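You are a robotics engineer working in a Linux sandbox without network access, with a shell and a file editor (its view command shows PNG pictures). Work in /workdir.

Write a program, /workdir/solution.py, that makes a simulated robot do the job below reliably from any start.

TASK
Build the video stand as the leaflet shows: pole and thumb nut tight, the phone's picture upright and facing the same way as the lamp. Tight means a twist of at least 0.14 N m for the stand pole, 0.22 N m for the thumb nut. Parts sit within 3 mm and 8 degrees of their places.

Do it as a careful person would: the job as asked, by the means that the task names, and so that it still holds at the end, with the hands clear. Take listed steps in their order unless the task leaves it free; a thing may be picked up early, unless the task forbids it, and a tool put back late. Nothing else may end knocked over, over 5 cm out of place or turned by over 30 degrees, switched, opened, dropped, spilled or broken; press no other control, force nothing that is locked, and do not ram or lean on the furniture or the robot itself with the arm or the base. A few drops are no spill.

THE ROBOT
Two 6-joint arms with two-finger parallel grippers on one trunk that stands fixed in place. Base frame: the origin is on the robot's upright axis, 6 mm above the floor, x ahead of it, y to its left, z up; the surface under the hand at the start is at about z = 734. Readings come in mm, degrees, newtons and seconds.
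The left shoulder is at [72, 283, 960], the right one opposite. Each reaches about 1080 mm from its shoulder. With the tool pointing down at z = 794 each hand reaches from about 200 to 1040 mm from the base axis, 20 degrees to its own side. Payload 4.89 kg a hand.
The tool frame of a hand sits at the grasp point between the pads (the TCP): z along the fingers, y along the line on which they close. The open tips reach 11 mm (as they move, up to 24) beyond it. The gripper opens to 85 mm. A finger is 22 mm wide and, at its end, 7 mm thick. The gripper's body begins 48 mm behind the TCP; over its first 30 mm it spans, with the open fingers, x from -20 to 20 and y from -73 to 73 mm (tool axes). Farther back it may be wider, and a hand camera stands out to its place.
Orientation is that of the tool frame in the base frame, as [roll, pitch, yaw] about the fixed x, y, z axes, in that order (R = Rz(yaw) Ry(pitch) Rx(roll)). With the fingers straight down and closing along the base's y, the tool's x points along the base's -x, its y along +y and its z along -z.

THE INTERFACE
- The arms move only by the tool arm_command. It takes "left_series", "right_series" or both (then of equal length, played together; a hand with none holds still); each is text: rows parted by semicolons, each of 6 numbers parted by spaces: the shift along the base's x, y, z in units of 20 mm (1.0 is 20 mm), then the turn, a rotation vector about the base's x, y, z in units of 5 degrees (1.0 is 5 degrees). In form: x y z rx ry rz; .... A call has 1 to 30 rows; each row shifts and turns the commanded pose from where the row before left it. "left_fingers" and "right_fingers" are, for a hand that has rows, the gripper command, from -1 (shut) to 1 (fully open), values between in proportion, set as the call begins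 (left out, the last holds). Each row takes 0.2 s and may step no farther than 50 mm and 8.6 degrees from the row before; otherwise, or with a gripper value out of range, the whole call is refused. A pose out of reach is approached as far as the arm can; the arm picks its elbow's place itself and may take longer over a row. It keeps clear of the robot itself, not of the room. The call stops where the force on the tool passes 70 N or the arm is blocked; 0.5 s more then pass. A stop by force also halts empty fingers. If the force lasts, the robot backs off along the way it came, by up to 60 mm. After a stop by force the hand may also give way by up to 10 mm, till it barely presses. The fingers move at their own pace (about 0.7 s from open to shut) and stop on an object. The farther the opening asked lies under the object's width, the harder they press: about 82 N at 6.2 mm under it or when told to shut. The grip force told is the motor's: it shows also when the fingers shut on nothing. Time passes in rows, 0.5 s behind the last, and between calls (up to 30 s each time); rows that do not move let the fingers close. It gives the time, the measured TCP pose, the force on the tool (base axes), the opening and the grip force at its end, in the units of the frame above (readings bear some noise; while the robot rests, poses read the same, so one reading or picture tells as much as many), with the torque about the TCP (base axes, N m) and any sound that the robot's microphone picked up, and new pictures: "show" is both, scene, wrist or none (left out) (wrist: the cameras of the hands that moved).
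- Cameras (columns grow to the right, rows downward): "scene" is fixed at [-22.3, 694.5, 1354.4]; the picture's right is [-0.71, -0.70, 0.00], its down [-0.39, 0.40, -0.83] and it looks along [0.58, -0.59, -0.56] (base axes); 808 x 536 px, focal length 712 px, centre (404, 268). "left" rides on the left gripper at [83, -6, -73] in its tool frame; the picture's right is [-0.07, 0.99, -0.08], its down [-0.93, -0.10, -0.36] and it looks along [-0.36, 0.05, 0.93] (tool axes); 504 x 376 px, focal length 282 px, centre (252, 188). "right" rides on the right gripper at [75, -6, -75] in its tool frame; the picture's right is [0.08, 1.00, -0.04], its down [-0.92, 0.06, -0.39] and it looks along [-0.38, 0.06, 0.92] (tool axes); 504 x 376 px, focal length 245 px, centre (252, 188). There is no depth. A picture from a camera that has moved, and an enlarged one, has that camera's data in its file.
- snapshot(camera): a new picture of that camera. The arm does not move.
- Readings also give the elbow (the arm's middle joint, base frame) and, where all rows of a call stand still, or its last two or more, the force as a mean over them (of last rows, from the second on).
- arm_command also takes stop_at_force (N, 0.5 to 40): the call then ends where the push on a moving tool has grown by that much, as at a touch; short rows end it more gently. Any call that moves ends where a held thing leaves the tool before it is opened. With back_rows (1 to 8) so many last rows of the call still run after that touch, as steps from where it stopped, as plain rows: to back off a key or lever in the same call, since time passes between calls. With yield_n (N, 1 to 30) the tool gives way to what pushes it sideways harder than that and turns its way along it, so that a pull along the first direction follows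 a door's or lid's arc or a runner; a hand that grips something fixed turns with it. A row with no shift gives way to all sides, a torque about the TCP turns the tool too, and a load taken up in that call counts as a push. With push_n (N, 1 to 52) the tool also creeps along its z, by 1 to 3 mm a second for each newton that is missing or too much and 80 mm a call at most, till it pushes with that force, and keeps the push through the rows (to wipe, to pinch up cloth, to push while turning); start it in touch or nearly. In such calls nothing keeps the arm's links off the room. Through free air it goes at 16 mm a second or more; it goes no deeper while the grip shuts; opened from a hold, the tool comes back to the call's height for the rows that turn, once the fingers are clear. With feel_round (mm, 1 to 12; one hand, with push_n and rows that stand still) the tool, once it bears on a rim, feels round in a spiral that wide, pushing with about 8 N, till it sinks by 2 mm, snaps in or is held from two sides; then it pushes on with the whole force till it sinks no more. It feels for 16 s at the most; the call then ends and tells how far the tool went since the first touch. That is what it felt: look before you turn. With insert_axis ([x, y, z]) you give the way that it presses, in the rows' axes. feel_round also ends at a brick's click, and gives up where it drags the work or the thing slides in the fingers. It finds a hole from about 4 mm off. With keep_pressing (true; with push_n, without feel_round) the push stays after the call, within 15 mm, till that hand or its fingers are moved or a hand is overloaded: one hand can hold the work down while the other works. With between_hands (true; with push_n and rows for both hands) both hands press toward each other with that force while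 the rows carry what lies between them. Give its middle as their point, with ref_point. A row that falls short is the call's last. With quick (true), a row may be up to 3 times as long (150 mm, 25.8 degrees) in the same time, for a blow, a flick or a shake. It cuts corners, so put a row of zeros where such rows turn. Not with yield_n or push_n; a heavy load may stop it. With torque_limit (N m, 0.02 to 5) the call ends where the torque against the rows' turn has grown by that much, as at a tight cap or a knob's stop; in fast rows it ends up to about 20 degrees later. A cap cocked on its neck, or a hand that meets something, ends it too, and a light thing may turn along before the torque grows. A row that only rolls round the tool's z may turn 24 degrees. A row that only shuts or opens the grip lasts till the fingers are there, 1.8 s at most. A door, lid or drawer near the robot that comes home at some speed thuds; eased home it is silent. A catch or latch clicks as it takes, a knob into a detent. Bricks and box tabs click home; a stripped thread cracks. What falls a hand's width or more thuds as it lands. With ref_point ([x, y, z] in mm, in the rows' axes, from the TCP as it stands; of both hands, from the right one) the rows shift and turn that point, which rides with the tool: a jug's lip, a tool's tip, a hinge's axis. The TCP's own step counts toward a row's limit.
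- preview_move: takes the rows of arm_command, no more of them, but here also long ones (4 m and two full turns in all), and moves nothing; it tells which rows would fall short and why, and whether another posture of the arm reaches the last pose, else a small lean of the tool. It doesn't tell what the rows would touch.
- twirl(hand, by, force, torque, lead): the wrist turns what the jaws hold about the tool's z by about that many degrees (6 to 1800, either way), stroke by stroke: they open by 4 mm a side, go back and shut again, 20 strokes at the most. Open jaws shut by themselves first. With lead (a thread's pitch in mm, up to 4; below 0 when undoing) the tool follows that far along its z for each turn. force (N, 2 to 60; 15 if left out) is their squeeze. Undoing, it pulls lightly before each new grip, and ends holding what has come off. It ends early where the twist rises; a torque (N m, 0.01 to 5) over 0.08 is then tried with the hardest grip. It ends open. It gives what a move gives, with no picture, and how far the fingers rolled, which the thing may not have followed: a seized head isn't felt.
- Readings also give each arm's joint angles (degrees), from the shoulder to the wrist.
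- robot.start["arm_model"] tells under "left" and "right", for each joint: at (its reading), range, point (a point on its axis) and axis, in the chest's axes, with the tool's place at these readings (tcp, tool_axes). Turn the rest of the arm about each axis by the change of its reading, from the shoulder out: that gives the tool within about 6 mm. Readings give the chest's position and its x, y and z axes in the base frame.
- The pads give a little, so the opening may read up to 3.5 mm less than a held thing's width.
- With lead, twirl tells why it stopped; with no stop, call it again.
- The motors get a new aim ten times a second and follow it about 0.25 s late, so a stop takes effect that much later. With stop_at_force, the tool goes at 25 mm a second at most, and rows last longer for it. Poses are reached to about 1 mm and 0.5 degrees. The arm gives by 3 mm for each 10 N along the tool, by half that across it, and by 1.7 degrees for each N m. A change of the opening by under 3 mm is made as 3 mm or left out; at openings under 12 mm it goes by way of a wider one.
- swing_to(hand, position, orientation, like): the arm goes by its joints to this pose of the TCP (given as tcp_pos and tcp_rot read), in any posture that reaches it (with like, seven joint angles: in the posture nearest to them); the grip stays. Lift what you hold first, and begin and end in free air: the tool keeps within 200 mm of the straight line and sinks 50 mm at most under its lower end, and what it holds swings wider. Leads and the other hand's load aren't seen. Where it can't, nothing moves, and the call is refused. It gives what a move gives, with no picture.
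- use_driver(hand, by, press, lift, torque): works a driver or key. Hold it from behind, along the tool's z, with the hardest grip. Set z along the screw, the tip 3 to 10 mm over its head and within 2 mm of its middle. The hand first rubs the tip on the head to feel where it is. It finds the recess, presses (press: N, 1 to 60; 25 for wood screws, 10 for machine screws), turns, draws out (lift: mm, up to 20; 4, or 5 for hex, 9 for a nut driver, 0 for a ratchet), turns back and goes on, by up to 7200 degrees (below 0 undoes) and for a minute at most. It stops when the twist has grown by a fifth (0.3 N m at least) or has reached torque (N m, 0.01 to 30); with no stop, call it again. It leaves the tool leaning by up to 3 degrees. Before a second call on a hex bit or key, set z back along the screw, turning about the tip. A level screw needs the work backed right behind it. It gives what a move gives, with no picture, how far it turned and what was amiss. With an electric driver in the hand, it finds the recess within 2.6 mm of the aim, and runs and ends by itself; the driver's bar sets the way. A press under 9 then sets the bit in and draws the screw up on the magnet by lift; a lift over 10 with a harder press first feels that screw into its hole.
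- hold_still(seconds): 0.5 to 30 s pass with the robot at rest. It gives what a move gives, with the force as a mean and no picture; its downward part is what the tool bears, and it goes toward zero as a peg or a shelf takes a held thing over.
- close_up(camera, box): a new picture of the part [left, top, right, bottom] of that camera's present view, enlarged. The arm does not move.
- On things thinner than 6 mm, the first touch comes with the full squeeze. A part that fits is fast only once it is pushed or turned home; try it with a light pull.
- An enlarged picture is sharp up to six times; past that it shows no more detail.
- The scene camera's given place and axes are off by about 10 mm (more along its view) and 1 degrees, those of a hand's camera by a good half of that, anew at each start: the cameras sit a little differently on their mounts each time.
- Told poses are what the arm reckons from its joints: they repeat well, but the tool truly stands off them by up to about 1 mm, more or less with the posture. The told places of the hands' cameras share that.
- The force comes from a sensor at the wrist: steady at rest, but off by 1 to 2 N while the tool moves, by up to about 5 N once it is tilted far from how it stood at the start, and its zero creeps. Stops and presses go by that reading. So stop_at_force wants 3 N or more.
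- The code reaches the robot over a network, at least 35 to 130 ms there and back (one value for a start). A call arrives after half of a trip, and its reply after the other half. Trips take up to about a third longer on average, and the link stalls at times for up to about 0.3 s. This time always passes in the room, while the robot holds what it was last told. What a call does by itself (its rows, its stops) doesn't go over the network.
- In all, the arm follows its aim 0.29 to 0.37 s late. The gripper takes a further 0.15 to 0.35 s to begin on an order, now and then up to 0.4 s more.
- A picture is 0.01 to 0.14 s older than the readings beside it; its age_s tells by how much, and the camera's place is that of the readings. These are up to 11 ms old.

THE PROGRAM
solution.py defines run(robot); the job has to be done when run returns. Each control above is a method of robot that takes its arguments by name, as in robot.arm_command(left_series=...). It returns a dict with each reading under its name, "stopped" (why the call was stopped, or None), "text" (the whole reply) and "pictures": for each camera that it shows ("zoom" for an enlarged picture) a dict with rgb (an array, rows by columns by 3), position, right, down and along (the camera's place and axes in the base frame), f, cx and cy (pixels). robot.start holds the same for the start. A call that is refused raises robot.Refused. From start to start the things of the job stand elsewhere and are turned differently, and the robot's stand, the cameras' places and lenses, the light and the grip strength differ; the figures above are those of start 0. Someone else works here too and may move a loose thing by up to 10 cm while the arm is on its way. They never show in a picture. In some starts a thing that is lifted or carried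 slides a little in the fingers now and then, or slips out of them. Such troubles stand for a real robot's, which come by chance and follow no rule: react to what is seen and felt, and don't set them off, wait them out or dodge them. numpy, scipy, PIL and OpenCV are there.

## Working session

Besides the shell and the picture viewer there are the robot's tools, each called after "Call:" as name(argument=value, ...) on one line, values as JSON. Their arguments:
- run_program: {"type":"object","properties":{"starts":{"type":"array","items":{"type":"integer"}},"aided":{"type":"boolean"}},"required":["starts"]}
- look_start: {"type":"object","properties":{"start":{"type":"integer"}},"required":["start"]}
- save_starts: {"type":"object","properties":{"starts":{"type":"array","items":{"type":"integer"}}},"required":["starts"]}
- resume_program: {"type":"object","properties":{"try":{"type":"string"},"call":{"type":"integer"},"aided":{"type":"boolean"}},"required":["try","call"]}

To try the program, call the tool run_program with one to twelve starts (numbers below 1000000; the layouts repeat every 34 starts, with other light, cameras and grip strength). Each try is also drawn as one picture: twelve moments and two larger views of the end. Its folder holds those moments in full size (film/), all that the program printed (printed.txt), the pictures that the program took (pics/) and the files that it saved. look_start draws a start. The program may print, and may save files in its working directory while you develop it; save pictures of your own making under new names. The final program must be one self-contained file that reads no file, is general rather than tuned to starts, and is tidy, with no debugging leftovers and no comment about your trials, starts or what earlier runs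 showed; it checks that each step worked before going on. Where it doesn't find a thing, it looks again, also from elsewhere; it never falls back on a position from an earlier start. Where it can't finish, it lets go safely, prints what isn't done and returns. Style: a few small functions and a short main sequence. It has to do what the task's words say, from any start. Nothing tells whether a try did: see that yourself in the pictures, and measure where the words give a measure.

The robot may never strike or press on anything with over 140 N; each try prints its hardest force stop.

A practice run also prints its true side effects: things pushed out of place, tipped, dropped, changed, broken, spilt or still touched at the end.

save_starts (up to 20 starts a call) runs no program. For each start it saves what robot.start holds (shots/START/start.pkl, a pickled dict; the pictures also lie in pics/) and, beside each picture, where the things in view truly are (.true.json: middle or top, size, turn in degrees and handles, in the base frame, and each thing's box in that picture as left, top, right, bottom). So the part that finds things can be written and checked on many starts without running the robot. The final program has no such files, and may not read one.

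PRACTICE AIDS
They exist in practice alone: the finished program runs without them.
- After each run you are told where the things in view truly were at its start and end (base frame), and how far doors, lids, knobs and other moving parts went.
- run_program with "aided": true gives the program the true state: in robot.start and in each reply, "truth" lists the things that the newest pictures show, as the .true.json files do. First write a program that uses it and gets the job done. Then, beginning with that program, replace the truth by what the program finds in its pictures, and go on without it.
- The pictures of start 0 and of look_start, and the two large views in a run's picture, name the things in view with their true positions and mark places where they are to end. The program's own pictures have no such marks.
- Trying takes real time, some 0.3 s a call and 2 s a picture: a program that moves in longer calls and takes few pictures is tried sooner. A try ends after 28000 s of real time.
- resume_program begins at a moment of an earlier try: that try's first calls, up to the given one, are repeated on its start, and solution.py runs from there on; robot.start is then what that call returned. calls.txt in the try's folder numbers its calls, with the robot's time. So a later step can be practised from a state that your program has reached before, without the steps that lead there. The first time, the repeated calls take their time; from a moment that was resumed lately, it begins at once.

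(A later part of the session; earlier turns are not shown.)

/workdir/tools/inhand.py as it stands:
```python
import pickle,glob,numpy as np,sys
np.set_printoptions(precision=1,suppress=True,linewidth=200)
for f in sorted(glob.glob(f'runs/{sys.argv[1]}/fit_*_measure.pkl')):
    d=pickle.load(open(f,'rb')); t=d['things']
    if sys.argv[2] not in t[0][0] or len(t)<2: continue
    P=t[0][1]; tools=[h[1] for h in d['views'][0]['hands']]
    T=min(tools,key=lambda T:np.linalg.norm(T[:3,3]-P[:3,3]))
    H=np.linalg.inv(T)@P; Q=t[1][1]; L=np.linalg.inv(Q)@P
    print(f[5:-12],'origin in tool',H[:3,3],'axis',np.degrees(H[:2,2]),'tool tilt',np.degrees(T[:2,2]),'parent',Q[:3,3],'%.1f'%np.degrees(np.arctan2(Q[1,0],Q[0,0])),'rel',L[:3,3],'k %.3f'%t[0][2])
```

```bash
cd /workdir && ls && wc -l src/*.py && cat build.sh && ls -d */ | head -30 && ls tries 2>/dev/null | tail -12
```

```text
build.sh
dev
pics
runs
shots
solution.py
src
start0
tools
view
  198 src/a_geometry.py
  150 src/b_parts.py
  174 src/c_arm.py
  283 src/d_vision.py
  183 src/e_bench.py
  198 src/f_search.py
  152 src/g_plan.py
  203 src/h_handle.py
  116 src/i_main.py
 1657 total
#!/bin/bash
# build.sh            -> final program;  build.sh dev [main]  -> with logging hooks (and another main)
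cd /workdir
python - "$@" <<'PY'
import sys,glob
files=sorted(glob.glob('src/*.py'))
core="\n\n\n".join(open(f).read().strip("\n") for f in files)+"\n"
open('dev/core.py','w').write(core+"\n\n"+open('dev/hooks.py').read())
out=core
if len(sys.argv)>1:
    for f in ['dev/hooks.py']+[f'dev/{n}.py' for n in sys.argv[2:]]: out+="\n\n"+open(f).read()
open('solution.py','w').write(out)
compile(out,'solution.py','exec')
PY
python -c "import runpy; runpy.run_path('/workdir/solution.py')['run']" || echo BUILD BROKEN
dev/
pics/
runs/
shots/
src/
start0/
tools/
view/
```

```bash
cd /workdir && cat src/h_handle.py src/i_main.py
```

```text
# ---------------------------------------------------------------- handling the parts

HOVER = 26          # how far over its seat's rim a part is measured; it may have slid down in the fingers
TOUCH = 4           # the force at which a lowered part counts as resting
SNUG = 0.08         # the twist, in N m, that tells that a thread is run down
PITCH = 1.25
WRIST_END = 155     # how far the wrist may roll


def let_go(arm, distance=APPROACH):
    arm.load = None
    arm.fingers(wide_enough(arm.opening))
    arm.move(arm.aim @ pose(-Z * distance), step=10)


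def close_on(part, plan):
    arm = plan.arm
    arm.fingers(plan.width - plan.squeeze)
    if part.kind is not WINDSCREEN and not max(plan.width - 4.5, 1) < arm.opening < plan.width + 2:
        let_go(arm)
        raise Setback(f"the fingers missed the {part.name}")
    arm.take(part, plan.hold)


def grasp(bench, part, plan):
    arm, tool = plan.arm, part.pose @ inv(plan.hold)
    bench.set_fingers(arm, plan.opening)
    bench.go(arm, tool @ pose(-Z * APPROACH))
    seen, view = replace(part), bench.close_view(arm, part.middle, 2 * part.shape.radius + 30)
    score, = fit([[seen]], [view], bench.things(), (3, 2, 1.5), level=[seen])
    if score < 0.7 * LIKELY or norm(view.project(seen.middle) - view.project(part.middle)) * view.grain > 4:
        raise Setback(f"the {part.name} is no longer where it was")
    arm.reach(tool @ pose(-Z * (APPROACH - 6)))
    arm.move(arm.aim @ pose(Z * (APPROACH - 6)), stop_at_force=8)
    if not arm.near(tool):
        arm.move(tool @ pose(-Z * APPROACH))
        raise Setback(f"the fingers met something beside the {part.name}")
    close_on(part, plan)


def pick_up(bench, part, plan):
    bench.park(bench.other(plan.arm))
    grasp(bench, part, plan)
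    way_out = part.pose[:3, 2] if part.pose[2, 2] > 0.98 else Z
    plan.arm.move(pose(way_out * max(25, part.kind.depth + 8)) @ plan.arm.aim, step=5, stop_at_force=8)


def hover(bench, arm, target, depth):
    """Brings the held part over the target, and the other hand's camera to where it sees it from another side."""
    part = arm.load
    bench.go(arm, pose(Z * (depth + HOVER)) @ target @ inv(arm.hold))
    low = part.shape.cloud[(part.shape.cloud[:, 2] < 11) & (np.abs(part.shape.cloud[:, 0]) < 40)]
    go_and_see(bench, bench.other(arm), put(part.frame, thinned(low, 60)), [arm.eye], (68, 55), 270)


def measure(bench, arm, *groups):
    """Measures how the part sits in the hand, and the groups of things under it, with both hands' cameras.

    The part may have slid or swung between the pads, but it can't lean towards one of them.
    """
    part, others = arm.load, bench.things()
    views = [bench.close_view(each, part.pose[:3, 3] - HOVER / 2 * Z, 1.2 * part.shape.radius + 75) for each in bench.arms]
    downhill, locked = unit(arm.tool[:3, 1] * arm.tool[2, 1] - Z), np.cross(arm.tool[:3, 1], part.pose[:3, 2])
    slid = {slide: replace(part, pose=pose(downhill * slide) @ part.pose) for slide in range(0, 25, 6)}
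    seen = slid[max(slid, key=lambda slide: fit([[slid[slide]]], views, others, ROUNDS[1:], locked=locked)[0] - slide / 500)]
    if min(fit([[seen], *groups], views, others, ROUNDS[1:] + (1, 1), level=bench.parts, locked=locked)) < 0.7 * LIKELY:
        raise Setback(f"the {part.name} and its place don't look as they should")
    part.pose, arm.hold = seen.pose, inv(arm.tool) @ seen.pose


def lower(arm, target, depth):
    """Lowers the held part straight onto the target; gives how far above that it came to rest."""
    above = pose(Z * (depth + 4)) @ target @ inv(arm.hold)
    arm.reach(above, step=5, stop_at_force=2 * TOUCH)
    if arm.near(above):
        arm.move(pose(-Z * (depth + 7)) @ arm.aim, step=1.5, stop_at_force=TOUCH)
    return (arm.load.pose - target)[2, 3]


def set_down(bench, arm, target):
    part = arm.load
    hover(bench, arm, target, 10)
    with suppress(Setback):
        measure(bench, arm)
    lower(arm, target, 10)
    let_go(arm)
    part.pose = target


def hand_over(bench, part, first, second):
    pick_up(bench, part, first)
    bench.go(first.arm, first.target @ inv(first.hold))
    bench.set_fingers(second.arm, second.opening)
    bench.go(second.arm, part.pose @ inv(second.hold) @ pose(-Z * 2 * APPROACH))
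    measure(bench, first.arm)
    grasp(bench, part, second)
    let_go(first.arm, 2 * APPROACH)


def catch_thread(bench, arm, slack):
    """Presses the held part onto its thread and turns it about its own axis.

    Tells whether a light pull then loads the hand beyond the slack force that it felt in free air.
    """
    def clockwise(angle):
        return [turned(arm.aim, -Z * turn, arm.load.middle) for turn in np.linspace(0, angle, int(abs(angle)) // 8 + 2)]
    bench.park(bench.other(arm))
    arm.follow(clockwise(min(0, WRIST_END - 180 - arm.roll)))
    arm.follow(clockwise(180), push_n=6, torque_limit=SNUG)
    arm.ease()
    rest = arm.aim
    arm.move(pose(Z * 4.5) @ rest, step=1)
    if caught := arm.force[2] < slack - 2.5:
        arm.move(rest, step=1)
    return caught


def insert(bench, arm, plan):
    """Puts the held part into its seat and lets go, or starts it on its thread.

    Where the part lands on the rim, it is measured again and tried a little to the sides.
    """
    part, depth = arm.load, arm.load.kind.depth * arm.load.size
    on_parent, across = inv(part.parent.pose) @ plan.target, 1.3 * (plan.target @ inv(plan.hold))[:3, 1]
    for nudge in 0 * Z, 0 * Z, np.cross(across, Z), np.cross(Z, across), across, -across:
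        hover(bench, arm, part.parent.pose @ on_parent, depth)
        measure(bench, arm, bench.stand(part.parent))
        above, slack = arm.aim, arm.force[2]
        short = lower(arm, pose(nudge) @ part.parent.pose @ on_parent, depth)
        if short < 2.5 and not part.kind.torque:
            return let_go(arm)
        if short < depth + 2 and part.kind.torque and catch_thread(bench, arm, slack):
            return None
        arm.move(pose(Z * (above - arm.aim)[2, 3]) @ arm.aim, step=8)
    raise Setback(f"the {part.name} did not go in")


def press_home(bench, part):
    """Pushes the part down onto its seat with the tips of the shut fingers."""
    top = part.seats()[0][:3, 3] + Z * (part.shape.corners[:, 2].max() * part.size + tip_reach(0))
    space, tools = Space(bench, bench.things(part)), [pose(top, Z * yaw) @ pose(turn=X * 180) for yaw in range(0, 360, 30)]
    arm, tool = min(product(bench.arms, tools), key=lambda way: strain(space, way[0], hand_shape(0), way[1], APPROACH))
    bench.set_fingers(arm, 0)
    bench.go(arm, pose(Z * APPROACH) @ tool)
    arm.move(pose(-Z * 5) @ tool, step=1.5, stop_at_force=TOUCH)
    arm.move(pose(Z * APPROACH) @ tool, step=10)


def on_axis(arm, part):
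    """The tool's pose, turned as it is, for a deep grip on the part at the end of its thread."""
    grip = part.kind.grips[0]
    level = (grip.point[2] - grip.depths[0]) * part.size + tip_reach(grip.width * part.size)
    return pose(part.seats()[0][:3, 3] + Z * level, Z * heading(arm.tool)) @ pose(turn=X * 180)


def run_down(bench, arm):
    """Spins the part between the fingers down its thread; tells whether it came to a stop."""
    for _ in range(4):
        if arm.read(bench.robot.twirl(hand=arm.side, by=1800, force=30, torque=SNUG, lead=PITCH))["stopped"]:
            return arm.opening > arm.grip
    return False


def tighten(part, plan, torque, push):
    """Grips hard and turns on degree by degree, pressing so that the foot stays put; tells whether that torque was felt.

    It gives up once the fingers have slid so far down that they might rub on something else.
    """
    arm, level = plan.arm, on_axis(plan.arm, part)[2, 3]
    arm.move(pose(Z * (level + 2 - arm.tool[2, 3])) @ arm.aim @ pose(turn=Z * min(0, WRIST_END - 60 - arm.roll)))
    slack = arm.moment[2]
    close_on(part, plan)
    for _ in range(45):
        arm.follow([arm.aim @ pose(turn=Z)] * 2, push_n=push)
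        tight, sunk = arm.moment[2] - slack > torque, arm.tool[2, 3] < level - 2.5
        if tight or sunk:
            break
    arm.ease()
    arm.load = None
    return tight and not sunk


def screw_tight(bench, part, plan):
    """Sets the hand true to the thread, runs the part down, tightens it and lets go; tells whether it got tight."""
    arm, tight = plan.arm, False
    bench.park(bench.other(arm))
    let_go(arm, 0)
    arm.reach(pose(Z * (part.pose - part.seats()[0])[2, 3]) @ on_axis(arm, part))
    for margin, push in (1.65, 16), (1.65, 18), (1.5, 22), (1.4, 28), (1.25, 22):
        if not run_down(bench, arm) or (tight := tighten(part, plan, margin * part.kind.torque, push)):
            break
    let_go(arm)
    return tight


def sits(bench, part, views=None):
    """Whether the views, or else those of the hands as they stand, show the part in a seat; if so, it is fitted."""
    views = views or [bench.close_view(arm, part.middle, 2 * part.shape.radius + 40) for arm in bench.arms]
    score, _ = fit([[part], bench.stand(part.parent)], views, bench.things(), ROUNDS[2:] + (1,), level=[part.parent])
    seat = min(part.seats(), key=lambda seat: norm(turn_between(seat, part.pose)))
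    if score > 0.7 * LIKELY and alike(part.pose, seat, 2.5, 30) and angle_between(part.pose[:3, 2], Z) < 6:
        part.pose, part.fitted = seat if part.kind is BAR else part.seats()[0], True
    return part.fitted
# ---------------------------------------------------------------- the job

def rearrange(bench, part, seats):
    """Lays the part down so that it can be taken better; if it can't be taken at all, moves a near neighbour."""
    if part.pose[2, 2] < -0.8:
        plan = first_of(moving_plan(bench, part, pose(turn=axis * 90)) for axis in (X, -X, Y, -Y))
    else:
        plan = first_of(staging_plan(bench, part, seats, attitude) for attitude in (np.eye(4), part.pose))
    if plan and Space(bench, bench.things(part)).beside(hand_shape(plan.opening), part.pose @ inv(plan.hold)) < 3:
        plan = moving_plan(bench, part, part.pose) or plan
    gaps = {thing: thing.shape.gap(put(inv(thing.frame) @ part.frame, part.shape.cloud)).min()
            for thing in bench.things(bench.board, bench.leaflet, part) if not thing.fitted}
    for thing in [part] + sorted((thing for thing in gaps if gaps[thing] < 70), key=gaps.get):
        if thing is not part:
            locate(bench, thing)
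        if plan := plan or moving_plan(bench, thing, thing.pose):
            pick_up(bench, thing, plan)
            return set_down(bench, plan.arm, plan.target)
    raise Setback(f"no grip on the {part.name} is within reach")


def fetch(bench, part):
    """Gets the part into a hand so that it can be fitted, and gives that plan; or only lays it better and gives None."""
    seats = roomiest(bench, part) if part.kind is BAR else part.seats()
    if plan := direct_plan(bench, part, seats):
        pick_up(bench, part, plan)
        return plan
    if (part.kind.symmetry > 90 or part.pose[2, 2] < -0.5) and (relay := relay_plans(bench, part, seats)):
        hand_over(bench, part, *relay)
        return relay[1]
    return rearrange(bench, part, seats)


def put_aside(bench):
    """Lays down what the hands still hold, upright or as it lay; at worst right under where it is."""
    for arm in filter(lambda arm: arm.busy, bench.arms):
        part, space = arm.load, Space(bench, bench.things(arm.load))
        tools = [place @ inv(arm.hold) for attitude in (np.eye(4), arm.source) for place in free_places(bench, part, attitude)]
        for tool in sorted(tools, key=lambda tool: lean(tool) / 10 + strain(space, arm, arm.hand, tool, 25))[:4]:
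            with suppress(Setback):
                set_down(bench, arm, tool @ arm.hold)
            if not arm.busy:
                break
        else:
            arm.move(pose(-Z * bench.height(arm.tool[:3, 3])) @ arm.aim, step=5, stop_at_force=TOUCH)
            let_go(arm)


def regrip(bench, part):
    """Takes hold of a part that is on its thread already, and gives the plan for that."""
    seat = part.seats()[0]
    part.pose = pose(part.middle - replace(part, pose=seat).middle) @ seat
    if not (plan := direct_plan(bench, part, [seat])):
        raise Setback(f"no grip on the {part.name} is within reach")
    grasp(bench, part, plan)
    return plan


def fit_part(bench, part):
    """One try at fitting the part, from wherever it is. What clings to its seat already is never lifted."""
    put_aside(bench)
    views, clings = locate(bench, part), part.kind.torque or part.kind is WINDSCREEN
    offset = min((part.middle - replace(part, pose=seat).middle for seat in part.seats()), key=norm)
    over_seat = norm(offset[:2]) < 7 and abs(offset[2]) < part.kind.depth + 2
    if over_seat and not part.kind.torque and sits(bench, part, views):
        return
    if over_seat and clings:
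        plan = part.kind.torque and regrip(bench, part)
    elif plan := fetch(bench, part):
        insert(bench, plan.arm, plan)
    else:
        return
    home = not part.kind.torque or screw_tight(bench, part, plan)
    if part.kind is WINDSCREEN:
        press_home(bench, part)
    if clings:
        locate_stand(bench)
        part.pose = part.seats()[0]
    if not (home and sits(bench, part, clings and close_views(bench, part))):
        raise Setback(f"the {part.name} is not fast in its place")


def install(bench, part):
    part.fitted = False
    for arm in bench.arms:
        arm.barred.clear()
    for _ in range(12):
        try:
            fit_part(bench, part)
        except (Setback, bench.robot.Refused) as setback:
            if part.pose is None:
                raise
            print(f"Trying again: {setback}.")
            with suppress(Setback):
                put_aside(bench)
            locate_stand(bench)
        if part.fitted:
            return print(f"The {part.name} is in its place.")
    raise Setback(f"the {part.name} could not be fitted")


def run(robot):
    bench = Bench(robot)
    topmost = [part for part in bench.parts if not part.kind.torque and all(other.parent is not part for other in bench.parts)]
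    try:
        survey(bench)
        locate_stand(bench)
        for part in bench.parts[1:] + topmost:
            install(bench, part)
        print("The video stand is built.")
    except Exception as trouble:
        print(f"Stopped: {trouble}. Not fitted:", ", ".join(part.name for part in bench.parts if not part.fitted))
        with suppress(Setback):
            put_aside(bench)
    for arm in 2 * bench.arms:
        bench.park(arm)
```

```bash
cd /workdir && ls runs | tail -12 && for s in 5 6 7 11 12; do echo == $s; grep -n "pull\|caught\|start roll\|tighten" runs/030_start$s/printed.txt | cut -c1-200 | head -14; done
```

```text
026_start9
028_start1
028_start10
028_start16
028_start21
028_start3
029_start1
030_start11
030_start12
030_start5
030_start6
030_start7
== 5
30:[  442| 111|c128]    start roll 8 lean 0.1 slack -1.9
31:[  470| 111|c133]      pull d [-0.2  0.2 -4.4] F [-0.8, -0.2, -11.9] M [0.02, -0.11, 0.01] open 25.6 73.9
32:[  472| 111|c134]      pull d [0.  0.1 0. ] F [-0.5, -0.4, -9.8] M [0.0, -0.1, 0.01] open 25.6 73.7
33:[  472| 111|c134]    caught True rise 4.5 roll 155 d [0.2 0.5 4.7] F [-0.5, -0.4, -9.8] M [0.0, -0.1, 0.01] open 25.6 73.7
39:[  684| 111|c162]    tighten True 0.23 push 16 roll -3 d [0.1 0.3 2.4] F [-0.2, -1.1, 4.8] M [-0.05, 0.02, 0.39] open 25.6 73.5
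73:[  821| 118|c237]    start roll -14 lean 0.1 slack -0.7
74:[  850| 118|c242]      pull d [-0.1  0.  -4.4] F [0.4, -0.1, -8.8] M [-0.05, 0.0, 0.03] open 31.6 73.7
75:[  852| 118|c243]      pull d [0.  0.  0.1] F [-0.4, 0.1, -9.8] M [-0.05, -0.07, 0.03] open 31.6 74.0
76:[  852| 118|c243]    caught True rise 6.1 roll 155 d [-0.1 -0.1  6.3] F [-0.4, 0.1, -9.8] M [-0.05, -0.07, 0.03] open 31.6 74.0
82:[ 1098| 119|c275]    tighten True 0.36 push 16 roll 75 d [ 0.8 -0.3  2.3] F [-2.3, 2.4, 5.3] M [-0.18, -0.35, 0.22] open 31.2 73.8
== 6
30:[  446| 123|c130]    start roll -11 lean 0.4 slack -1.0
31:[  477| 123|c135]      pull d [-0.9  0.4 -4.7] F [3.2, -0.6, -5.9] M [-0.03, -0.07, 0.0] open 24.9 77.8
32:[  480| 123|c136]      pull d [-0.9  0.4  0. ] F [-0.2, 0.0, -10.6] M [-0.01, -0.02, -0.01] open 24.9 77.7
33:[  480| 123|c136]    caught True rise 3.7 roll 155 d [-1.7  0.3  4.2] F [-0.2, 0.0, -10.6] M [-0.01, -0.02, -0.01] open 24.9 77.7
39:[  662| 123|c159]    tighten True 0.23 push 16 roll 18 d [-1.2  0.8  1.8] F [-2.0, 0.3, 6.7] M [0.05, 0.02, 0.48] open 24.9 77.7
82:[  899| 137|c306]    start roll -15 lean 0.3 slack 0.2
83:[  938| 137|c311]      pull d [-0.1  0.  -4.4] F [1.8, -1.8, -7.7] M [-0.09, -0.12, 0.0] open 28.9 77.3
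84:[  941| 137|c312]      pull d [-0.1  0.   0.1] F [2.0, -1.9, -7.9] M [-0.08, -0.08, 0.01] open 28.9 77.6
85:[  941| 137|c312]    caught True rise 7.6 roll 155 d [-0.3 -0.1  9.7] F [2.0, -1.9, -7.9] M [-0.08, -0.08, 0.01] open 28.9 77.6
92:[ 1269| 138|c342]    tighten True 0.36 push 16 roll -18 d [ 0.1 -0.4  2.4] F [-1.0, 0.7, 6.6] M [-0.02, 0.04, 0.24] open 30.4 78.1
== 7
31:[  462| 115|c151]    start roll 1 lean 0.3 slack 0.0
32:[  486| 115|c156]      pull d [-1.  -0.6 -4.3] F [-0.1, 0.6, -8.7] M [0.01, 0.04, 0.01] open 24.0 93.0
33:[  489| 115|c157]      pull d [ 0.4 -0.1  0.1] F [-0.2, -0.4, -9.4] M [0.06, -0.04, -0.01] open 24.0 92.6
34:[  489| 115|c157]    caught True rise 4.3 roll 155 d [ 0.8 -1.2  4.9] F [-0.2, -0.4, -9.4] M [0.06, -0.04, -0.01] open 24.0 92.6
40:[  663| 115|c180]    tighten True 0.23 push 16 roll -4 d [ 1.1 -1.5  1.9] F [-1.3, 0.7, 5.8] M [0.03, 0.08, 0.24] open 24.0 92.8
74:[  799| 122|c258]    start roll -19 lean 0.6 slack -0.2
75:[  827| 122|c263]      pull d [-0.3 -0.7 -3.8] F [0.9, -3.0, -7.4] M [-0.48, 0.18, 0.03] open 29.2 93.1
76:[  830| 122|c264]      pull d [0.4 0.2 0.3] F [-0.3, -1.2, 2.0] M [-0.73, 0.31, -0.03] open 29.2 93.1
77:[  830| 122|c264]    caught True rise 7.9 roll 155 d [-0.7 -0.2 11.1] F [-0.3, -1.2, 2.0] M [-0.73, 0.31, -0.03] open 29.2 93.1
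84:[ 1118| 122|c287]    tighten True 0.36 push 16 roll 69 d [0.3 0.8 2.3] F [-0.5, -0.2, 5.6] M [0.09, 0.16, 0.23] open 29.6 92.4
== 11
30:[  468| 133|c122]    start roll -11 lean 0.5 slack -1.3
31:[  498| 133|c127]      pull d [-2.1  0.9 -4.5] F [1.7, -4.6, -4.4] M [0.0, -0.07, 0.01] open 24.8 45.1
32:[  501| 133|c128]      pull d [-2.   0.9  0. ] F [-5.1, -1.2, -3.6] M [-0.04, -0.01, 0.01] open 24.8 44.1
33:[  501| 133|c128]    caught True rise 3.4 roll 155 d [-2.6 -1.4  4.3] F [-5.1, -1.2, -3.6] M [-0.04, -0.01, 0.01] open 24.8 44.1
39:[  670| 133|c153]    tighten True 0.23 push 16 roll 44 d [-4.3 -2.2  2.1] F [-1.8, 0.7, 5.9] M [0.03, 0.04, 0.28] open 24.8 44.4
73:[  810| 140|c232]    start roll -22 lean 1.7 slack -0.1
74:[  844| 140|c237]      pull d [-0.3  0.3 -4.3] F [1.8, -4.3, -3.5] M [0.0, -0.22, 0.01] open 28.4 43.7
75:[  846| 140|c238]      pull d [-0.2  0.   0.1] F [1.7, -3.9, -4.2] M [-0.16, -0.28, 0.0] open 28.4 44.3
76:[  846| 140|c238]    caught True rise 7.7 roll 155 d [ 1.2 -0.2  9.4] F [1.7, -3.9, -4.2] M [-0.16, -0.28, 0.0] open 28.4 44.3
83:[ 1201| 140|c282]    tighten True 0.36 push 16 roll 11 d [ 0.6 -1.1 -1.7] F [0.6, -1.8, 7.9] M [-0.08, -0.07, 0.45] open 28.4 45.4
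== 12
30:[  462| 126|c124]    start roll -11 lean 0.4 slack -1.1
31:[  492| 126|c129]      pull d [-0.3  1.  -4.3] F [-0.1, 0.1, -10.8] M [0.0, -0.04, -0.01] open 24.8 82.3
32:[  494| 126|c130]      pull d [ 0.1 -0.1 -0.1] F [-0.1, -0.1, -10.9] M [0.02, -0.01, -0.01] open 24.8 83.1
33:[  494| 126|c130]    caught True rise 4.1 roll 155 d [0.1 0.1 3.9] F [-0.1, -0.1, -10.9] M [0.02, -0.01, -0.01] open 24.8 83.1
39:[  668| 126|c150]    tighten True 0.23 push 16 roll -1 d [ 0.6 -0.1  2.1] F [-2.5, 0.7, 5.5] M [0.0, -0.09, 0.6] open 24.4 83.1
73:[  791| 132|c223]    start roll -20 lean 1.0 slack -0.2
74:[  821| 132|c228]      pull d [-0.1  0.1 -4.4] F [-0.4, 0.1, -12.0] M [-0.05, -0.08, -0.02] open 30.8 82.9
75:[  822| 132|c229]      pull d [0.1 0.1 0.3] F [-0.3, 0.4, -12.4] M [-0.05, -0.06, 0.0] open 30.8 82.7
76:[  822| 132|c229]    caught True rise 6.4 roll 155 d [-0.5  0.6  9. ] F [-0.3, 0.4, -12.4] M [-0.05, -0.06, 0.0] open 30.8 82.7
82:[ 1025| 132|c242]    tighten True 0.36 push 16 roll 89 d [-0.   0.3  2.1] F [-1.8, 0.9, 7.0] M [-0.05, -0.02, 0.4] open 30.0 82.6
```

```bash
cd /workdir && python tools/inhand.py 030_start5 holder 2>&1 | cut -c1-220 | head -40; cat dev/trace.py
```

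```text
030_start5/fit_0413 origin in tool [ 0.7  0.3 44.6] axis [0.1 0. ] tool tilt [0.2 0.1] parent [465.2 -40.9 835. ] -152.3 rel [ 0.8  0.1 65.1] k 0.993
030_start5/fit_0423 origin in tool [ 0.9  0.1 44.3] axis [0. 0.] tool tilt [-0.3 -0.1] parent [465.3 -40.7 835.2] -152.2 rel [-0.1  1.3 65. ] k 0.993
030_start5/fit_0433 origin in tool [ 0.9  0.2 44.6] axis [-0.2  0. ] tool tilt [0.2 0.1] parent [465.2 -40.7 835. ] -152.3 rel [ 0.2 -0.4 65. ] k 0.993
030_start5/fit_0445 origin in tool [ 0.9  0.  44.5] axis [0. 0.] tool tilt [0.6 0.3] parent [465.4 -40.7 835. ] -152.2 rel [-0.2 -0.1 64.9] k 0.993
030_start5/fit_0454 origin in tool [ 0.9  0.3 44.4] axis [0. 0.] tool tilt [0.1 0. ] parent [465.  -40.8 835.1] -152.3 rel [-0.5 -0.3 65. ] k 0.993
030_start5/fit_0466 origin in tool [ 0.9 -0.1 44.3] axis [-0.  0.] tool tilt [0.1 0. ] parent [465.3 -40.9 835. ] -152.4 rel [ 0.5 -0.2 65.1] k 0.993
030_start5/fit_0517 origin in tool [-0.8 -0.1 44.2] axis [0.3 0. ] tool tilt [-0.5 -0. ] parent [465.8 -40.9 835. ] -152.3 rel [ 1.1  1.  65. ] k 0.993
030_start5/fit_0527 origin in tool [-1.3 -0.1 43.9] axis [0.3 0. ] tool tilt [-0.6 -0.1] parent [466.  -40.9 835. ] -152.3 rel [ 0.3 -0.1 64.6] k 0.993
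import traceback
BENCH = []; TIGHT = []
def traced(name, before=None, after=None):
    f = globals()[name]
    def g(*a, **k):
        if before: before(*a, **k)
        r = f(*a, **k)
        if after: after(r, *a, **k)
        return r
    globals()[name] = g
def short(part): return part.name.replace(' ', '_').replace("'", '')
def aided(): return bool(Spy.truth)
traced('survey', lambda b: BENCH.append(b), lambda r, b: (log('surveyed; missing', [p.name for p in b.parts if p.pose is None], 'k %.3f' % b.board.size), save_state(b, 'survey')))
traced('install', lambda b, p: (log('=====', p.name), save_state(b, short(p) + '_again' * p.fitted)))
traced('grasp', lambda b, p, plan: (log('grasp', p.name, plan.arm.side, 'cost %.1f w %.1f lean %.0f/%.0f' % (plan.cost, plan.width, lean(p.pose @ inv(plan.hold)), lean(plan.target @ inv(plan.hold))), 'err', error_of(p) if aided() else '')),
       lambda r, b, p, plan: feel(plan.arm, '   held', p.pose @ inv(plan.hold)))
traced('lower', None, lambda r, arm, target, depth: feel(arm, '   lowered %.1f' % r, target @ inv(arm.hold)))
def _ti(r, part, plan, torque, push):
    b = BENCH[0]; feel(plan.arm, '   tighten %s %.2f push %d roll %.0f' % (r, torque, push, plan.arm.roll), on_axis(plan.arm, part))
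    log('   Mz', ' '.join(MZ)); MZ.clear()
    if not r: EVENTS.append(f'c{Spy.n} loose')
    if aided(): truly(b, *b.parts[:4]); TIGHT.append([(true_of(b.parts[i]) or {}).get('yaw') for i in (0, 1, 3)])
def _t0(part, plan, *a):
    MZ.clear(); feel(plan.arm, '   snug roll %.0f' % plan.arm.roll, on_axis(plan.arm, part))
    if aided(): truly(BENCH[0], *BENCH[0].parts[:4])
traced('tighten', _t0, _ti)
MZ = []; _follow = Arm.follow
def _fo(arm, poses, opening=None, **o):
    r = _follow(arm, poses, opening, **o)
    if 'push_n' in o: MZ.append('%d' % round(100 * arm.moment[2]))
    return r
Arm.follow = _fo
traced('set_down', lambda b, arm, t: log('set_down', arm.load.name, t[:3, 3], 'tilt %.0f' % angle_between(t[:3, 2], Z)))
traced('hand_over', lambda b, p, *a: log('hand_over', p.name))
traced('sweep', lambda b, bearings: log('sweep', bearings))
traced('sight', None, lambda r, b, t: log('   sight', t.name, len(r), 'views', 'LOST' if t.pose is None else error_of(t) if aided() else t.middle))
def verdict(b):
    for c in ('scene', 'left', 'right'): b.robot.snapshot(camera=c)
    T = {p.name: true_of(p) if p.pose is not None else None for p in b.parts}; out = []; bad = []
    def frame(p):
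        t = T[p.name]; sym = p.kind.symmetry; own = heading(p.pose)
        yaw = own if sym == ROUND else own + (t['yaw'] - own + sym / 2) % sym - sym / 2 if p.kind is not LAMP else t['yaw'] - 90 * round((t['yaw'] - own) / 90)
        return pose(t['centre'], Z * yaw) @ pose(-p.shape.middle * p.size)
    for p in b.parts[1:]:
        if not T[p.name] or not T[p.parent.name]: bad.append(p.name + '?'); continue
        d = put(inv(frame(p.parent)), frame(p)[:3, 3]) - np.multiply(p.seat, p.size); tilt = T[p.name].get('tilt') or 0
        out += ['%s %.1f/%d' % (p.name[-5:], norm(d), tilt)] * bool(norm(d) > 1.9 or tilt > 2)
        if norm(d) > 2.6 or tilt > 6: bad.append(p.name)
    for p in b.parts[8], b.parts[13]:
        if T[p.name] and T['cross bar']:
            d = (T[p.name]['yaw'] - T['cross bar']['yaw'] + 180) % 360 - 180; out.append('yaw %d' % d)
            if abs(d) > 5: bad.append(p.name + ' yaw')
    out.append('turns %s' % [T[n] and T[n].get('yaw') for n in ('stand foot', 'stand pole', 'thumb nut')] + ' were %s' % TIGHT[-1:])
    log('VERDICT', 'OK' if not bad else f'BAD {bad}', '|', ' '.join(out))
def guarded(body, robot):
    try: body(robot)
    except Exception: traceback.print_exc(file=sys.stdout); EVENTS.insert(0, 'CRASH')
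    print('-' * 1800)
    if BENCH and aided(): verdict(BENCH[0])
    print('EVENTS', ' '.join(EVENTS)[:600])
_print = print; EVENTS = []
def print(*a, **k):
    if a and str(a[0]).startswith(('Trying', 'Stopped')): EVENTS.append(f'c{Spy.n} ' + a[0].replace('Trying again: ', ''))
    _print(*a, **k)
_run = run
def run(robot): guarded(_run, Spy(robot))
def resume_with(robot, path):
    global Bench, survey
    robot = Spy(robot); b = load_state(robot, path); BENCH.append(b)
    _install = install; Bench = lambda r: b; survey = lambda b: None
    done = [p for p in b.parts if p.fitted]; globals()['install'] = lambda b, p: done.remove(p) if p in done else _install(b, p)
    if b.parts[1].fitted:
        _ls = locate_stand
        def once(b): globals()['locate_stand'] = _ls
        globals()['locate_stand'] = once
    guarded(_run, robot)
traced('press_home', lambda b, p: aided() and truly(b, p.parent, p), lambda r, b, p: aided() and truly(b, p.parent, p))
_move = Arm.move
def _mo(arm, goal, step=45, **o):
    r = _move(arm, goal, step, **o)
    if step == 1: feel(arm, '     pull', goal)
    if sys._getframe(1).f_code.co_name == 'press_home' and o:
        feel(arm, '      press %s' % bool(r), goal); BENCH[0].robot.snapshot(camera=BENCH[0].other(arm).side); aided() and truly(BENCH[0], BENCH[0].parts[9], BENCH[0].parts[12])
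    return r
Arm.move = _mo

def _ct(r, b, arm, slack):
    part = arm.load; feel(arm, '   caught %s rise %.1f roll %.0f' % (bool(r), (part.pose - part.seats()[0])[2, 3], arm.roll), on_axis(arm, part)); aided() and truly(b, part.parent, part)
    r or EVENTS.append(f'c{Spy.n} uncaught')
traced('catch_thread', lambda b, arm, slack: log('   start roll %.0f lean %.1f slack %.1f' % (arm.roll, lean(arm.tool), slack)), _ct)
```

```bash
cd /workdir && sed -n 22,45p runs/030_start11/printed.txt | cut -c1-260; sed -n 68,88p runs/030_start11/printed.txt | cut -c1-260; for s in 5 6 7 12; do grep "Mz" runs/030_start$s/printed.txt | cut -c1-200; done
```

```text
[  447| 132|c110]    held d [0.  0.2 0.7] F [-0.4, -0.2, 0.7] M [-0.03, -0.03, 0.03] open 24.8 45.0
[  459| 132|c117]    fit <lambda> stand pole 0.33 moved [ 0.2 -0.1 -1.1] [ 0.1  0.2 -0.4]
[  459| 132|c117]    fit <lambda> stand pole 0.14 moved [ 0.2 -0.   0.3] [-0.1 -0.3 -1.2]
[  459| 133|c117]    fit <lambda> stand pole 0.12 moved [ 0.3 -0.1  1.2] [-0.1 -0.3 -1.4]
[  459| 133|c117]    fit <lambda> stand pole 0.10 moved [ 0.4 -0.1 -4.5] [-0.  -0.2  1. ]
[  459| 133|c117]    fit <lambda> stand pole 0.12 moved [ 3.7 -1.3  2. ] [-2.2 -7.2 -5.4]
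[  459| 133|c117]    fit measure stand pole 0.32 moved [-0.1 -0.   0.2] [-0.  -0.1  0.4] stand foot 0.69 moved [ 0.3 -0.5 -0.1] [0. 0. 1.]
[  468| 133|c122]    lowered 4.0 d [ 0.1 -0.5  4. ] F [0.2, 0.6, 0.1] M [-0.04, 0.07, 0.02] open 24.8 44.6
[  468| 133|c122]    start roll -11 lean 0.5 slack -1.3
[  498| 133|c127]      pull d [-2.1  0.9 -4.5] F [1.7, -4.6, -4.4] M [0.0, -0.07, 0.01] open 24.8 45.1
[  501| 133|c128]      pull d [-2.   0.9  0. ] F [-5.1, -1.2, -3.6] M [-0.04, -0.01, 0.01] open 24.8 44.1
[  501| 133|c128]    caught True rise 3.4 roll 155 d [-2.6 -1.4  4.3] F [-5.1, -1.2, -3.6] M [-0.04, -0.01, 0.01] open 24.8 44.1
[  502| 133|c129]    TRUE d foot [682.0, -1.0, 755.0] y171.0 t0 [742.0, 769.0]; d pole [682.0, -1.0, 802.0] y-4.0 t0 [763.0, 841.0];
[  600| 133|c136]    < twirl ['hand', 'by', 'force', 'torque', 'lead'] fingers rolled: 900.0 | strokes: 6
[  638| 133|c137]    < twirl ['hand', 'by', 'force', 'torque', 'lead'] fingers rolled: 107.0 | strokes: 3 | stopped: the twist at the wrist rose to the torque asked for
[  638| 133|c137]    snug roll 32 d [-4.5 -2.   2.1] F [0.1, -0.1, 0.5] M [0.02, 0.02, 0.01] open 37.6 0.0
[  640| 133|c138]    TRUE d foot [682.0, -1.0, 755.0] y170.0 t0 [742.0, 769.0]; d pole [682.0, -1.0, 798.0] y57.0 t0 [759.0, 837.0]; ss bar [579.0, -17.0, 748.0] y95.0 t0 [742.0, 753.0]; mb nut [486.0, 82.0, 738.0] y-102.0 t0 [730.0, 746.0];
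[  670| 133|c153]    tighten True 0.23 push 16 roll 44 d [-4.3 -2.2  2.1] F [-1.8, 0.7, 5.9] M [0.03, 0.04, 0.28] open 24.8 44.4
[  670| 133|c153]    Mz 10 11 11 12 11 13 10 11 11 10 12 28
[  671| 133|c154]    TRUE d foot [683.0, -2.0, 755.0] y170.0 t0 [742.0, 769.0]; d pole [683.0, -2.0, 798.0] y47.0 t0 [759.0, 837.0]; ss bar [579.0, -17.0, 748.0] y95.0 t0 [742.0, 753.0]; mb nut [486.0, 82.0, 738.0] y-102.0 t0 [730.0, 746.0];
[  684| 134|c163]    sight stand foot 2 views [-0.8  1.4  0.8  0.   0. ]
[  693| 134|c169]    fit sits stand pole 0.26 moved [ 0.1 -0.6 -0.2] [ 0.1 -0.  -0.2] stand foot 0.80 moved [ 0.  -0.5 -0.4] [ 0.   0.  -1.7]
The stand pole is in its place.
[  693| 134|c169] ===== cross bar
[  799| 139|c227]    fit <lambda> thumb nut 0.11 moved [3.2 0.6 0.2] [-0.1 -3.5 -0.9]
[  799| 139|c227]    fit <lambda> thumb nut 0.03 moved [-0.4 -0.4  0.6] [ 0.   3.  -1.8]
[  799| 139|c227]    fit <lambda> thumb nut 0.01 moved [-0.2  1.   0.3] [-0.  -2.4  0.1]
[  799| 140|c227]    fit measure thumb nut 0.62 moved [-0. -0. -0.] [-0.   0.   0.3] stand pole 0.49 moved [ 0.7  0.  -0.9] [0.  0.  0.6]
[  810| 140|c232]    lowered 8.4 d [-0.9 -0.1  8.4] F [-2.1, -2.5, 0.0] M [0.12, 0.02, 0.02] open 28.4 45.5
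[  810| 140|c232]    start roll -22 lean 1.7 slack -0.1
[  844| 140|c237]      pull d [-0.3  0.3 -4.3] F [1.8, -4.3, -3.5] M [0.0, -0.22, 0.01] open 28.4 43.7
[  846| 140|c238]      pull d [-0.2  0.   0.1] F [1.7, -3.9, -4.2] M [-0.16, -0.28, 0.0] open 28.4 44.3
[  846| 140|c238]    caught True rise 7.7 roll 155 d [ 1.2 -0.2  9.4] F [1.7, -3.9, -4.2] M [-0.16, -0.28, 0.0] open 28.4 44.3
[  847| 140|c239]    TRUE d pole [682.0, -1.0, 798.0] y47.0 t0 [759.0, 837.0]; mb nut [682.0, -1.0, 842.0] y68.0 t0 [834.0, 850.0];
[  948| 140|c246]    < twirl ['hand', 'by', 'force', 'torque', 'lead'] fingers rolled: 900.0 | strokes: 6
[ 1049| 140|c247]    < twirl ['hand', 'by', 'force', 'torque', 'lead'] fingers rolled: 900.0 | strokes: 6
[ 1107| 140|c248]    < twirl ['hand', 'by', 'force', 'torque', 'lead'] fingers rolled: 230.0 | strokes: 4 | stopped: the twist at the wrist rose to the torque asked for
[ 1107| 140|c248]    snug roll -19 d [-0.3 -0.6  2.6] F [0.5, -0.5, -0.1] M [0.07, 0.07, 0.02] open 43.2 0.1
[ 1108| 140|c249]    TRUE d foot [682.0, -1.0, 755.0] y169.0 t0 [742.0, 769.0]; d pole [682.0, -1.0, 798.0] y58.0 t0 [759.0, 837.0]; ss bar [671.0, -17.0, 822.0] y-34.0 t0 [816.0, 828.0]; mb nut [682.0, -1.0, 835.0] y-178.0 t0 [828.0, 843.0];
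[ 1201| 140|c282]    tighten True 0.36 push 16 roll 11 d [ 0.6 -1.1 -1.7] F [0.6, -1.8, 7.9] M [-0.08, -0.07, 0.45] open 28.4 45.4
[ 1201| 140|c282]    Mz 4 1 4 -2 -2 -5 -6 -7 1 10 10 10 10 11 12 13 11 13 14 14 13 14 13 15 14 14 31 36 39 41
[ 1202| 140|c283]    TRUE d foot [683.0, -1.0, 755.0] y169.0 t0 [742.0, 769.0]; d pole [683.0, -1.0, 798.0] y46.0 t0 [759.0, 837.0]; ss bar [668.0, -15.0, 822.0] y-46.0 t0 [816.0, 828.0]; mb nut [683.0, -1.0, 835.0] y168.0 t0 [828.0, 843.0];
[ 1219| 141|c292]    fit locate_bar cross bar 0.47 moved [-0.2  0.3  0.3] [ 0.   0.  -0.8]
[ 1229| 142|c298]    fit sits thumb nut 0.67 moved [ 0.2 -0.7  0.3] [ 0.2 -0.6  0.2] stand pole 0.49 moved [ 0.4 -0.1 -0. ] [-0.  0.  0.]
The thumb nut is in its place.
[  684| 111|c162]    Mz 13 15 14 15 15 16 18 17 17 16 19 18 17 18 19 61
[ 1098| 119|c275]    Mz 13 15 15 14 17 16 18 18 17 18 17 17 17 17 30 32 35 32 35 45
[  662| 123|c159]    Mz 13 12 14 15 14 14 12 12 13 13 15 49
[ 1269| 138|c342]    Mz 11 12 13 14 15 16 16 15 15 15 15 13 12 21 31 33 34 43
[  663| 115|c180]    Mz 8 8 8 9 8 10 11 10 10 27
[ 1118| 122|c287]    Mz 11 17 24 32 30 34 32 35 37
[  668| 126|c150]    Mz 9 9 9 9 8 10 10 19 48
[ 1025| 132|c242]    Mz 18 45
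```

```bash
cd /workdir && cat src/c_arm.py
```

```text
# ---------------------------------------------------------------- the arms

OPEN = 85
LINK_RADIUS = 62
PARKS = (330, 340, 1180), (330, 390, 1340), (640, 400, 1220)
GIVE = 0.3      # how far the arm gives for each newton along the tool


def tip_reach(opening):
    """How far the finger tips reach beyond the TCP; they swing forward as they shut."""
    return np.sqrt(57 ** 2 - (opening / 2 - 5.2) ** 2) - 32.3


@lru_cache(maxsize=None)
def hand_shape(*openings):
    """The room that the hand takes, in the tool frame, as its fingers move between these openings."""
    def finger(opening):
        y, z = opening / 2, tip_reach(opening)
        return [np.r_[box(11, (y, y + 7), (z - 38, z - 3)), box(8, (y, y + 7), (z - 38, z))],
                box(8, (y + 7, y + 14), (z - 38, z - 5)),
                np.r_[box(20, (y + 1, y + 18), (z - 52, z - 36)), box(15, (y + 1, y + 34), (z - 58, z - 42)),
                      box(20, (y / 3, 57 + y / 2), (-90, -66))]]
    links = [np.vstack(corners) for corners in zip(*map(finger, openings))]
    body = [box(22, 44, (-100, -46)), rod((42, -310), (42, -96))[::4], box((-58, -30), 22, (-122, -76)),
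            box((64, 106), 25, (-122, -74)), box((30, 80), 15, (-130, -102))]
    return Shape(*[(DARK, corners) for corners in links + [link * (1, -1, 1) for link in links] + body])


def camera_pose(picture):
    axes = np.array([picture["right"], picture["down"], picture["along"]]).T
    return pose(picture["position"], Rotation.from_matrix(axes).as_rotvec(degrees=True))


class Arm:
    def __init__(self, robot, side):
        start = robot.start
        self.robot, self.side, self.sign = robot, side, 1 if side == "left" else -1
        self.model = {key: np.array(value, float) for key, value in start["arm_model"][side].items()}
        self.chest = pose(start["chest position"])
        self.aim = None             # the commanded pose, from which the next rows count
        self.load = None            # the thing in the fingers
        self.hold = None            # its pose in the tool frame
        self.grip = 0               # the opening at which the fingers met it
        self.source = None          # its pose at that time
        self.barred = []            # poses that it has turned out not to reach
        self.read(start)
        self.parks = [pose(np.multiply(place, (1, self.sign, 1)), Y * 180) for place in PARKS]
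        self.parked_links = [self.links(joints) for joints in map(self.solve, self.parks) if joints is not None]
        self.mount = inv(self.tool) @ camera_pose(start["pictures"][side])
        self.focal = start["pictures"][side]["f"]
        self.mount_error = np.eye(4)
        self.white = None           # the camera's colour cast

    @property
    def hand(self):
        return hand_shape(round(self.opening))

    @property
    def busy(self):
        return self.load is not None

    @property
    def eye(self):
        return (self.tool @ self.mount)[:3, 3]

    @property
    def roll(self):
        """The wrist's angle, counted about the tool's z."""
        return self.joints[6] * np.sign(self.model["axis"][6] @ self.model["tool_axes"][2])

    @property
    def bodies(self):
        """The hand and its load, each with its frame on the tool."""
        return [(self.hand, np.eye(4))] + ([(self.load.shape, inv(self.tool) @ self.load.frame)] if self.load else [])

    def read(self, reply):
        position, angles, joints, self.force, self.moment, self.opening = (reply[f"{self.side}_{key}"] for key in (
            "tcp_pos", "tcp_rot", "joint angles", "wrist_force", "moment", "opening"))
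        self.tool = pose(position, Rotation.from_euler("xyz", angles, degrees=True).as_rotvec(degrees=True))
        self.joints = np.array(joints)
        if self.aim is None or reply["stopped"] or not self.near(self.aim):
            self.aim = self.tool
        if self.load:
            self.load.pose = self.tool @ self.hold
            if self.opening < max(self.grip - 3.7, 0.4 * self.grip):
                lost, self.load = self.load, None
                raise Setback(f"the {lost.name} slipped out of the fingers")
        return reply

    def near(self, goal):
        return alike(self.tool, goal, 4, 2)

    def follow(self, poses, opening=None, **options):
        """Runs the tool through these poses, a row each; tells why it was stopped, if it was."""
        if opening is not None:
            options[f"{self.side}_fingers"] = float(np.clip(2 * opening / OPEN - 1, -1, 1))
        for first in range(0, len(poses), 30):
            part = poses[first:first + 30]
            rows = [np.r_[(b[:3, 3] - a[:3, 3]) / 20, turn_between(a, b) / 5] for a, b in zip([self.aim] + part, part)]
            series = "; ".join(" ".join(f"{value:.5f}" for value in row) for row in rows)
            self.aim = part[-1]
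            reply = self.read(self.robot.arm_command(**{f"{self.side}_series": series}, **options))
            if self.aim is not part[-1] or "push_n" in options:
                self.aim = self.tool
                break
        return reply["stopped"]

    def move(self, goal, step=45, **options):
        return self.follow(line(self.aim, goal, step) + [goal], **options)

    def reach(self, goal, **options):
        """Moves to the goal and, unless stopped, takes up what the joints' play leaves of the way."""
        for _ in range(0 if self.move(goal, **options) else 3):
            left = (goal - self.tool)[:3, 3]
            if alike(self.tool, goal, 10, 3) and norm(left * (1, 1, 0.3)) > 0.35:
                self.move(pose(0.8 * left) @ self.aim)

    def fingers(self, opening):
        return self.follow([self.aim], opening)

    def take(self, part, hold):
        self.load, self.hold, self.grip, self.source = part, hold, self.opening, part.pose

    def ease(self):
        """Takes off what is left of a downward push."""
        self.move(pose(Z * GIVE * self.force[2]) @ self.aim)
        self.aim = self.tool

    def forward(self, joints):
        """The tool's pose, and a point on each joint's axis with that axis."""
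        frame, points, axes = self.chest, [], []
        for point, axis, angle in zip(self.model["point"], self.model["axis"], joints - self.model["at"]):
            points.append(put(frame, point))
            axes.append(frame[:3, :3] @ axis)
            joint = pose(point, axis * angle)
            joint[:3, 3] -= joint[:3, :3] @ point
            frame = frame @ joint
        tool = frame @ pose(self.model["tcp"])
        tool[:3, :3] = tool[:3, :3] @ self.model["tool_axes"].T
        return tool, np.array(points), np.array(axes)

    def solve(self, goal, seed=None):
        """Joint angles that reach the goal in the arm's usual posture, well within their ranges, or None."""
        if seed is None and any(alike(goal, barred, 60, 12) for barred in self.barred):
            return None
        joints = np.array(self.model["at"] if seed is None else seed)
        for _ in range(25):
            tool, points, axes = self.forward(joints)
            error = np.r_[goal[:3, 3] - tool[:3, 3], 300 * cv2.Rodrigues(goal[:3, :3] @ tool[:3, :3].T)[0][:, 0]]
            if norm(error) < 1:
                if seed is None:
                    joints[6] = (joints[6] + 180) % 360 - 180
                low, high = self.model["range"].T
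                within = ((joints > low + 7) & (joints < high - 7)) | (low == high)
                return joints if within.all() and 20 < joints[5] < 160 and joints[3] > 15 else None
            jacobian = np.r_[np.cross(axes, tool[:3, 3] - points).T, 300 * axes.T]
            step = np.degrees(np.linalg.solve(jacobian.T @ jacobian + 10 * np.eye(7), jacobian.T @ error))
            joints += step * min(1, 30 / np.abs(step).max())
        return None

    def can_yield(self, other, tool, joints):
        """Whether this arm can be parked clear of the other one in that pose."""
        return any(min(other.hand.gap(put(inv(tool), balls)).min(), cdist(other.links(joints), balls).min() - LINK_RADIUS)
                   > LINK_RADIUS + 18 for balls in self.parked_links)

    def links(self, joints):
        """Centres of balls that cover the arm from the shoulder to the wrist."""
        _, points, axes = self.forward(joints)
        shoulder, elbow, wrist, knuckle = points[[1, 3, 4, 5]]
        beside = elbow + axes[1] * ((shoulder - elbow) @ axes[1])
        chain = [shoulder, beside, elbow, wrist, knuckle, points[6] + axes[6] * ((knuckle - points[6]) @ axes[6])]
        return np.vstack([np.linspace(a, b, int(norm(b - a) / 45) + 2) for a, b in zip(chain, chain[1:])])
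```

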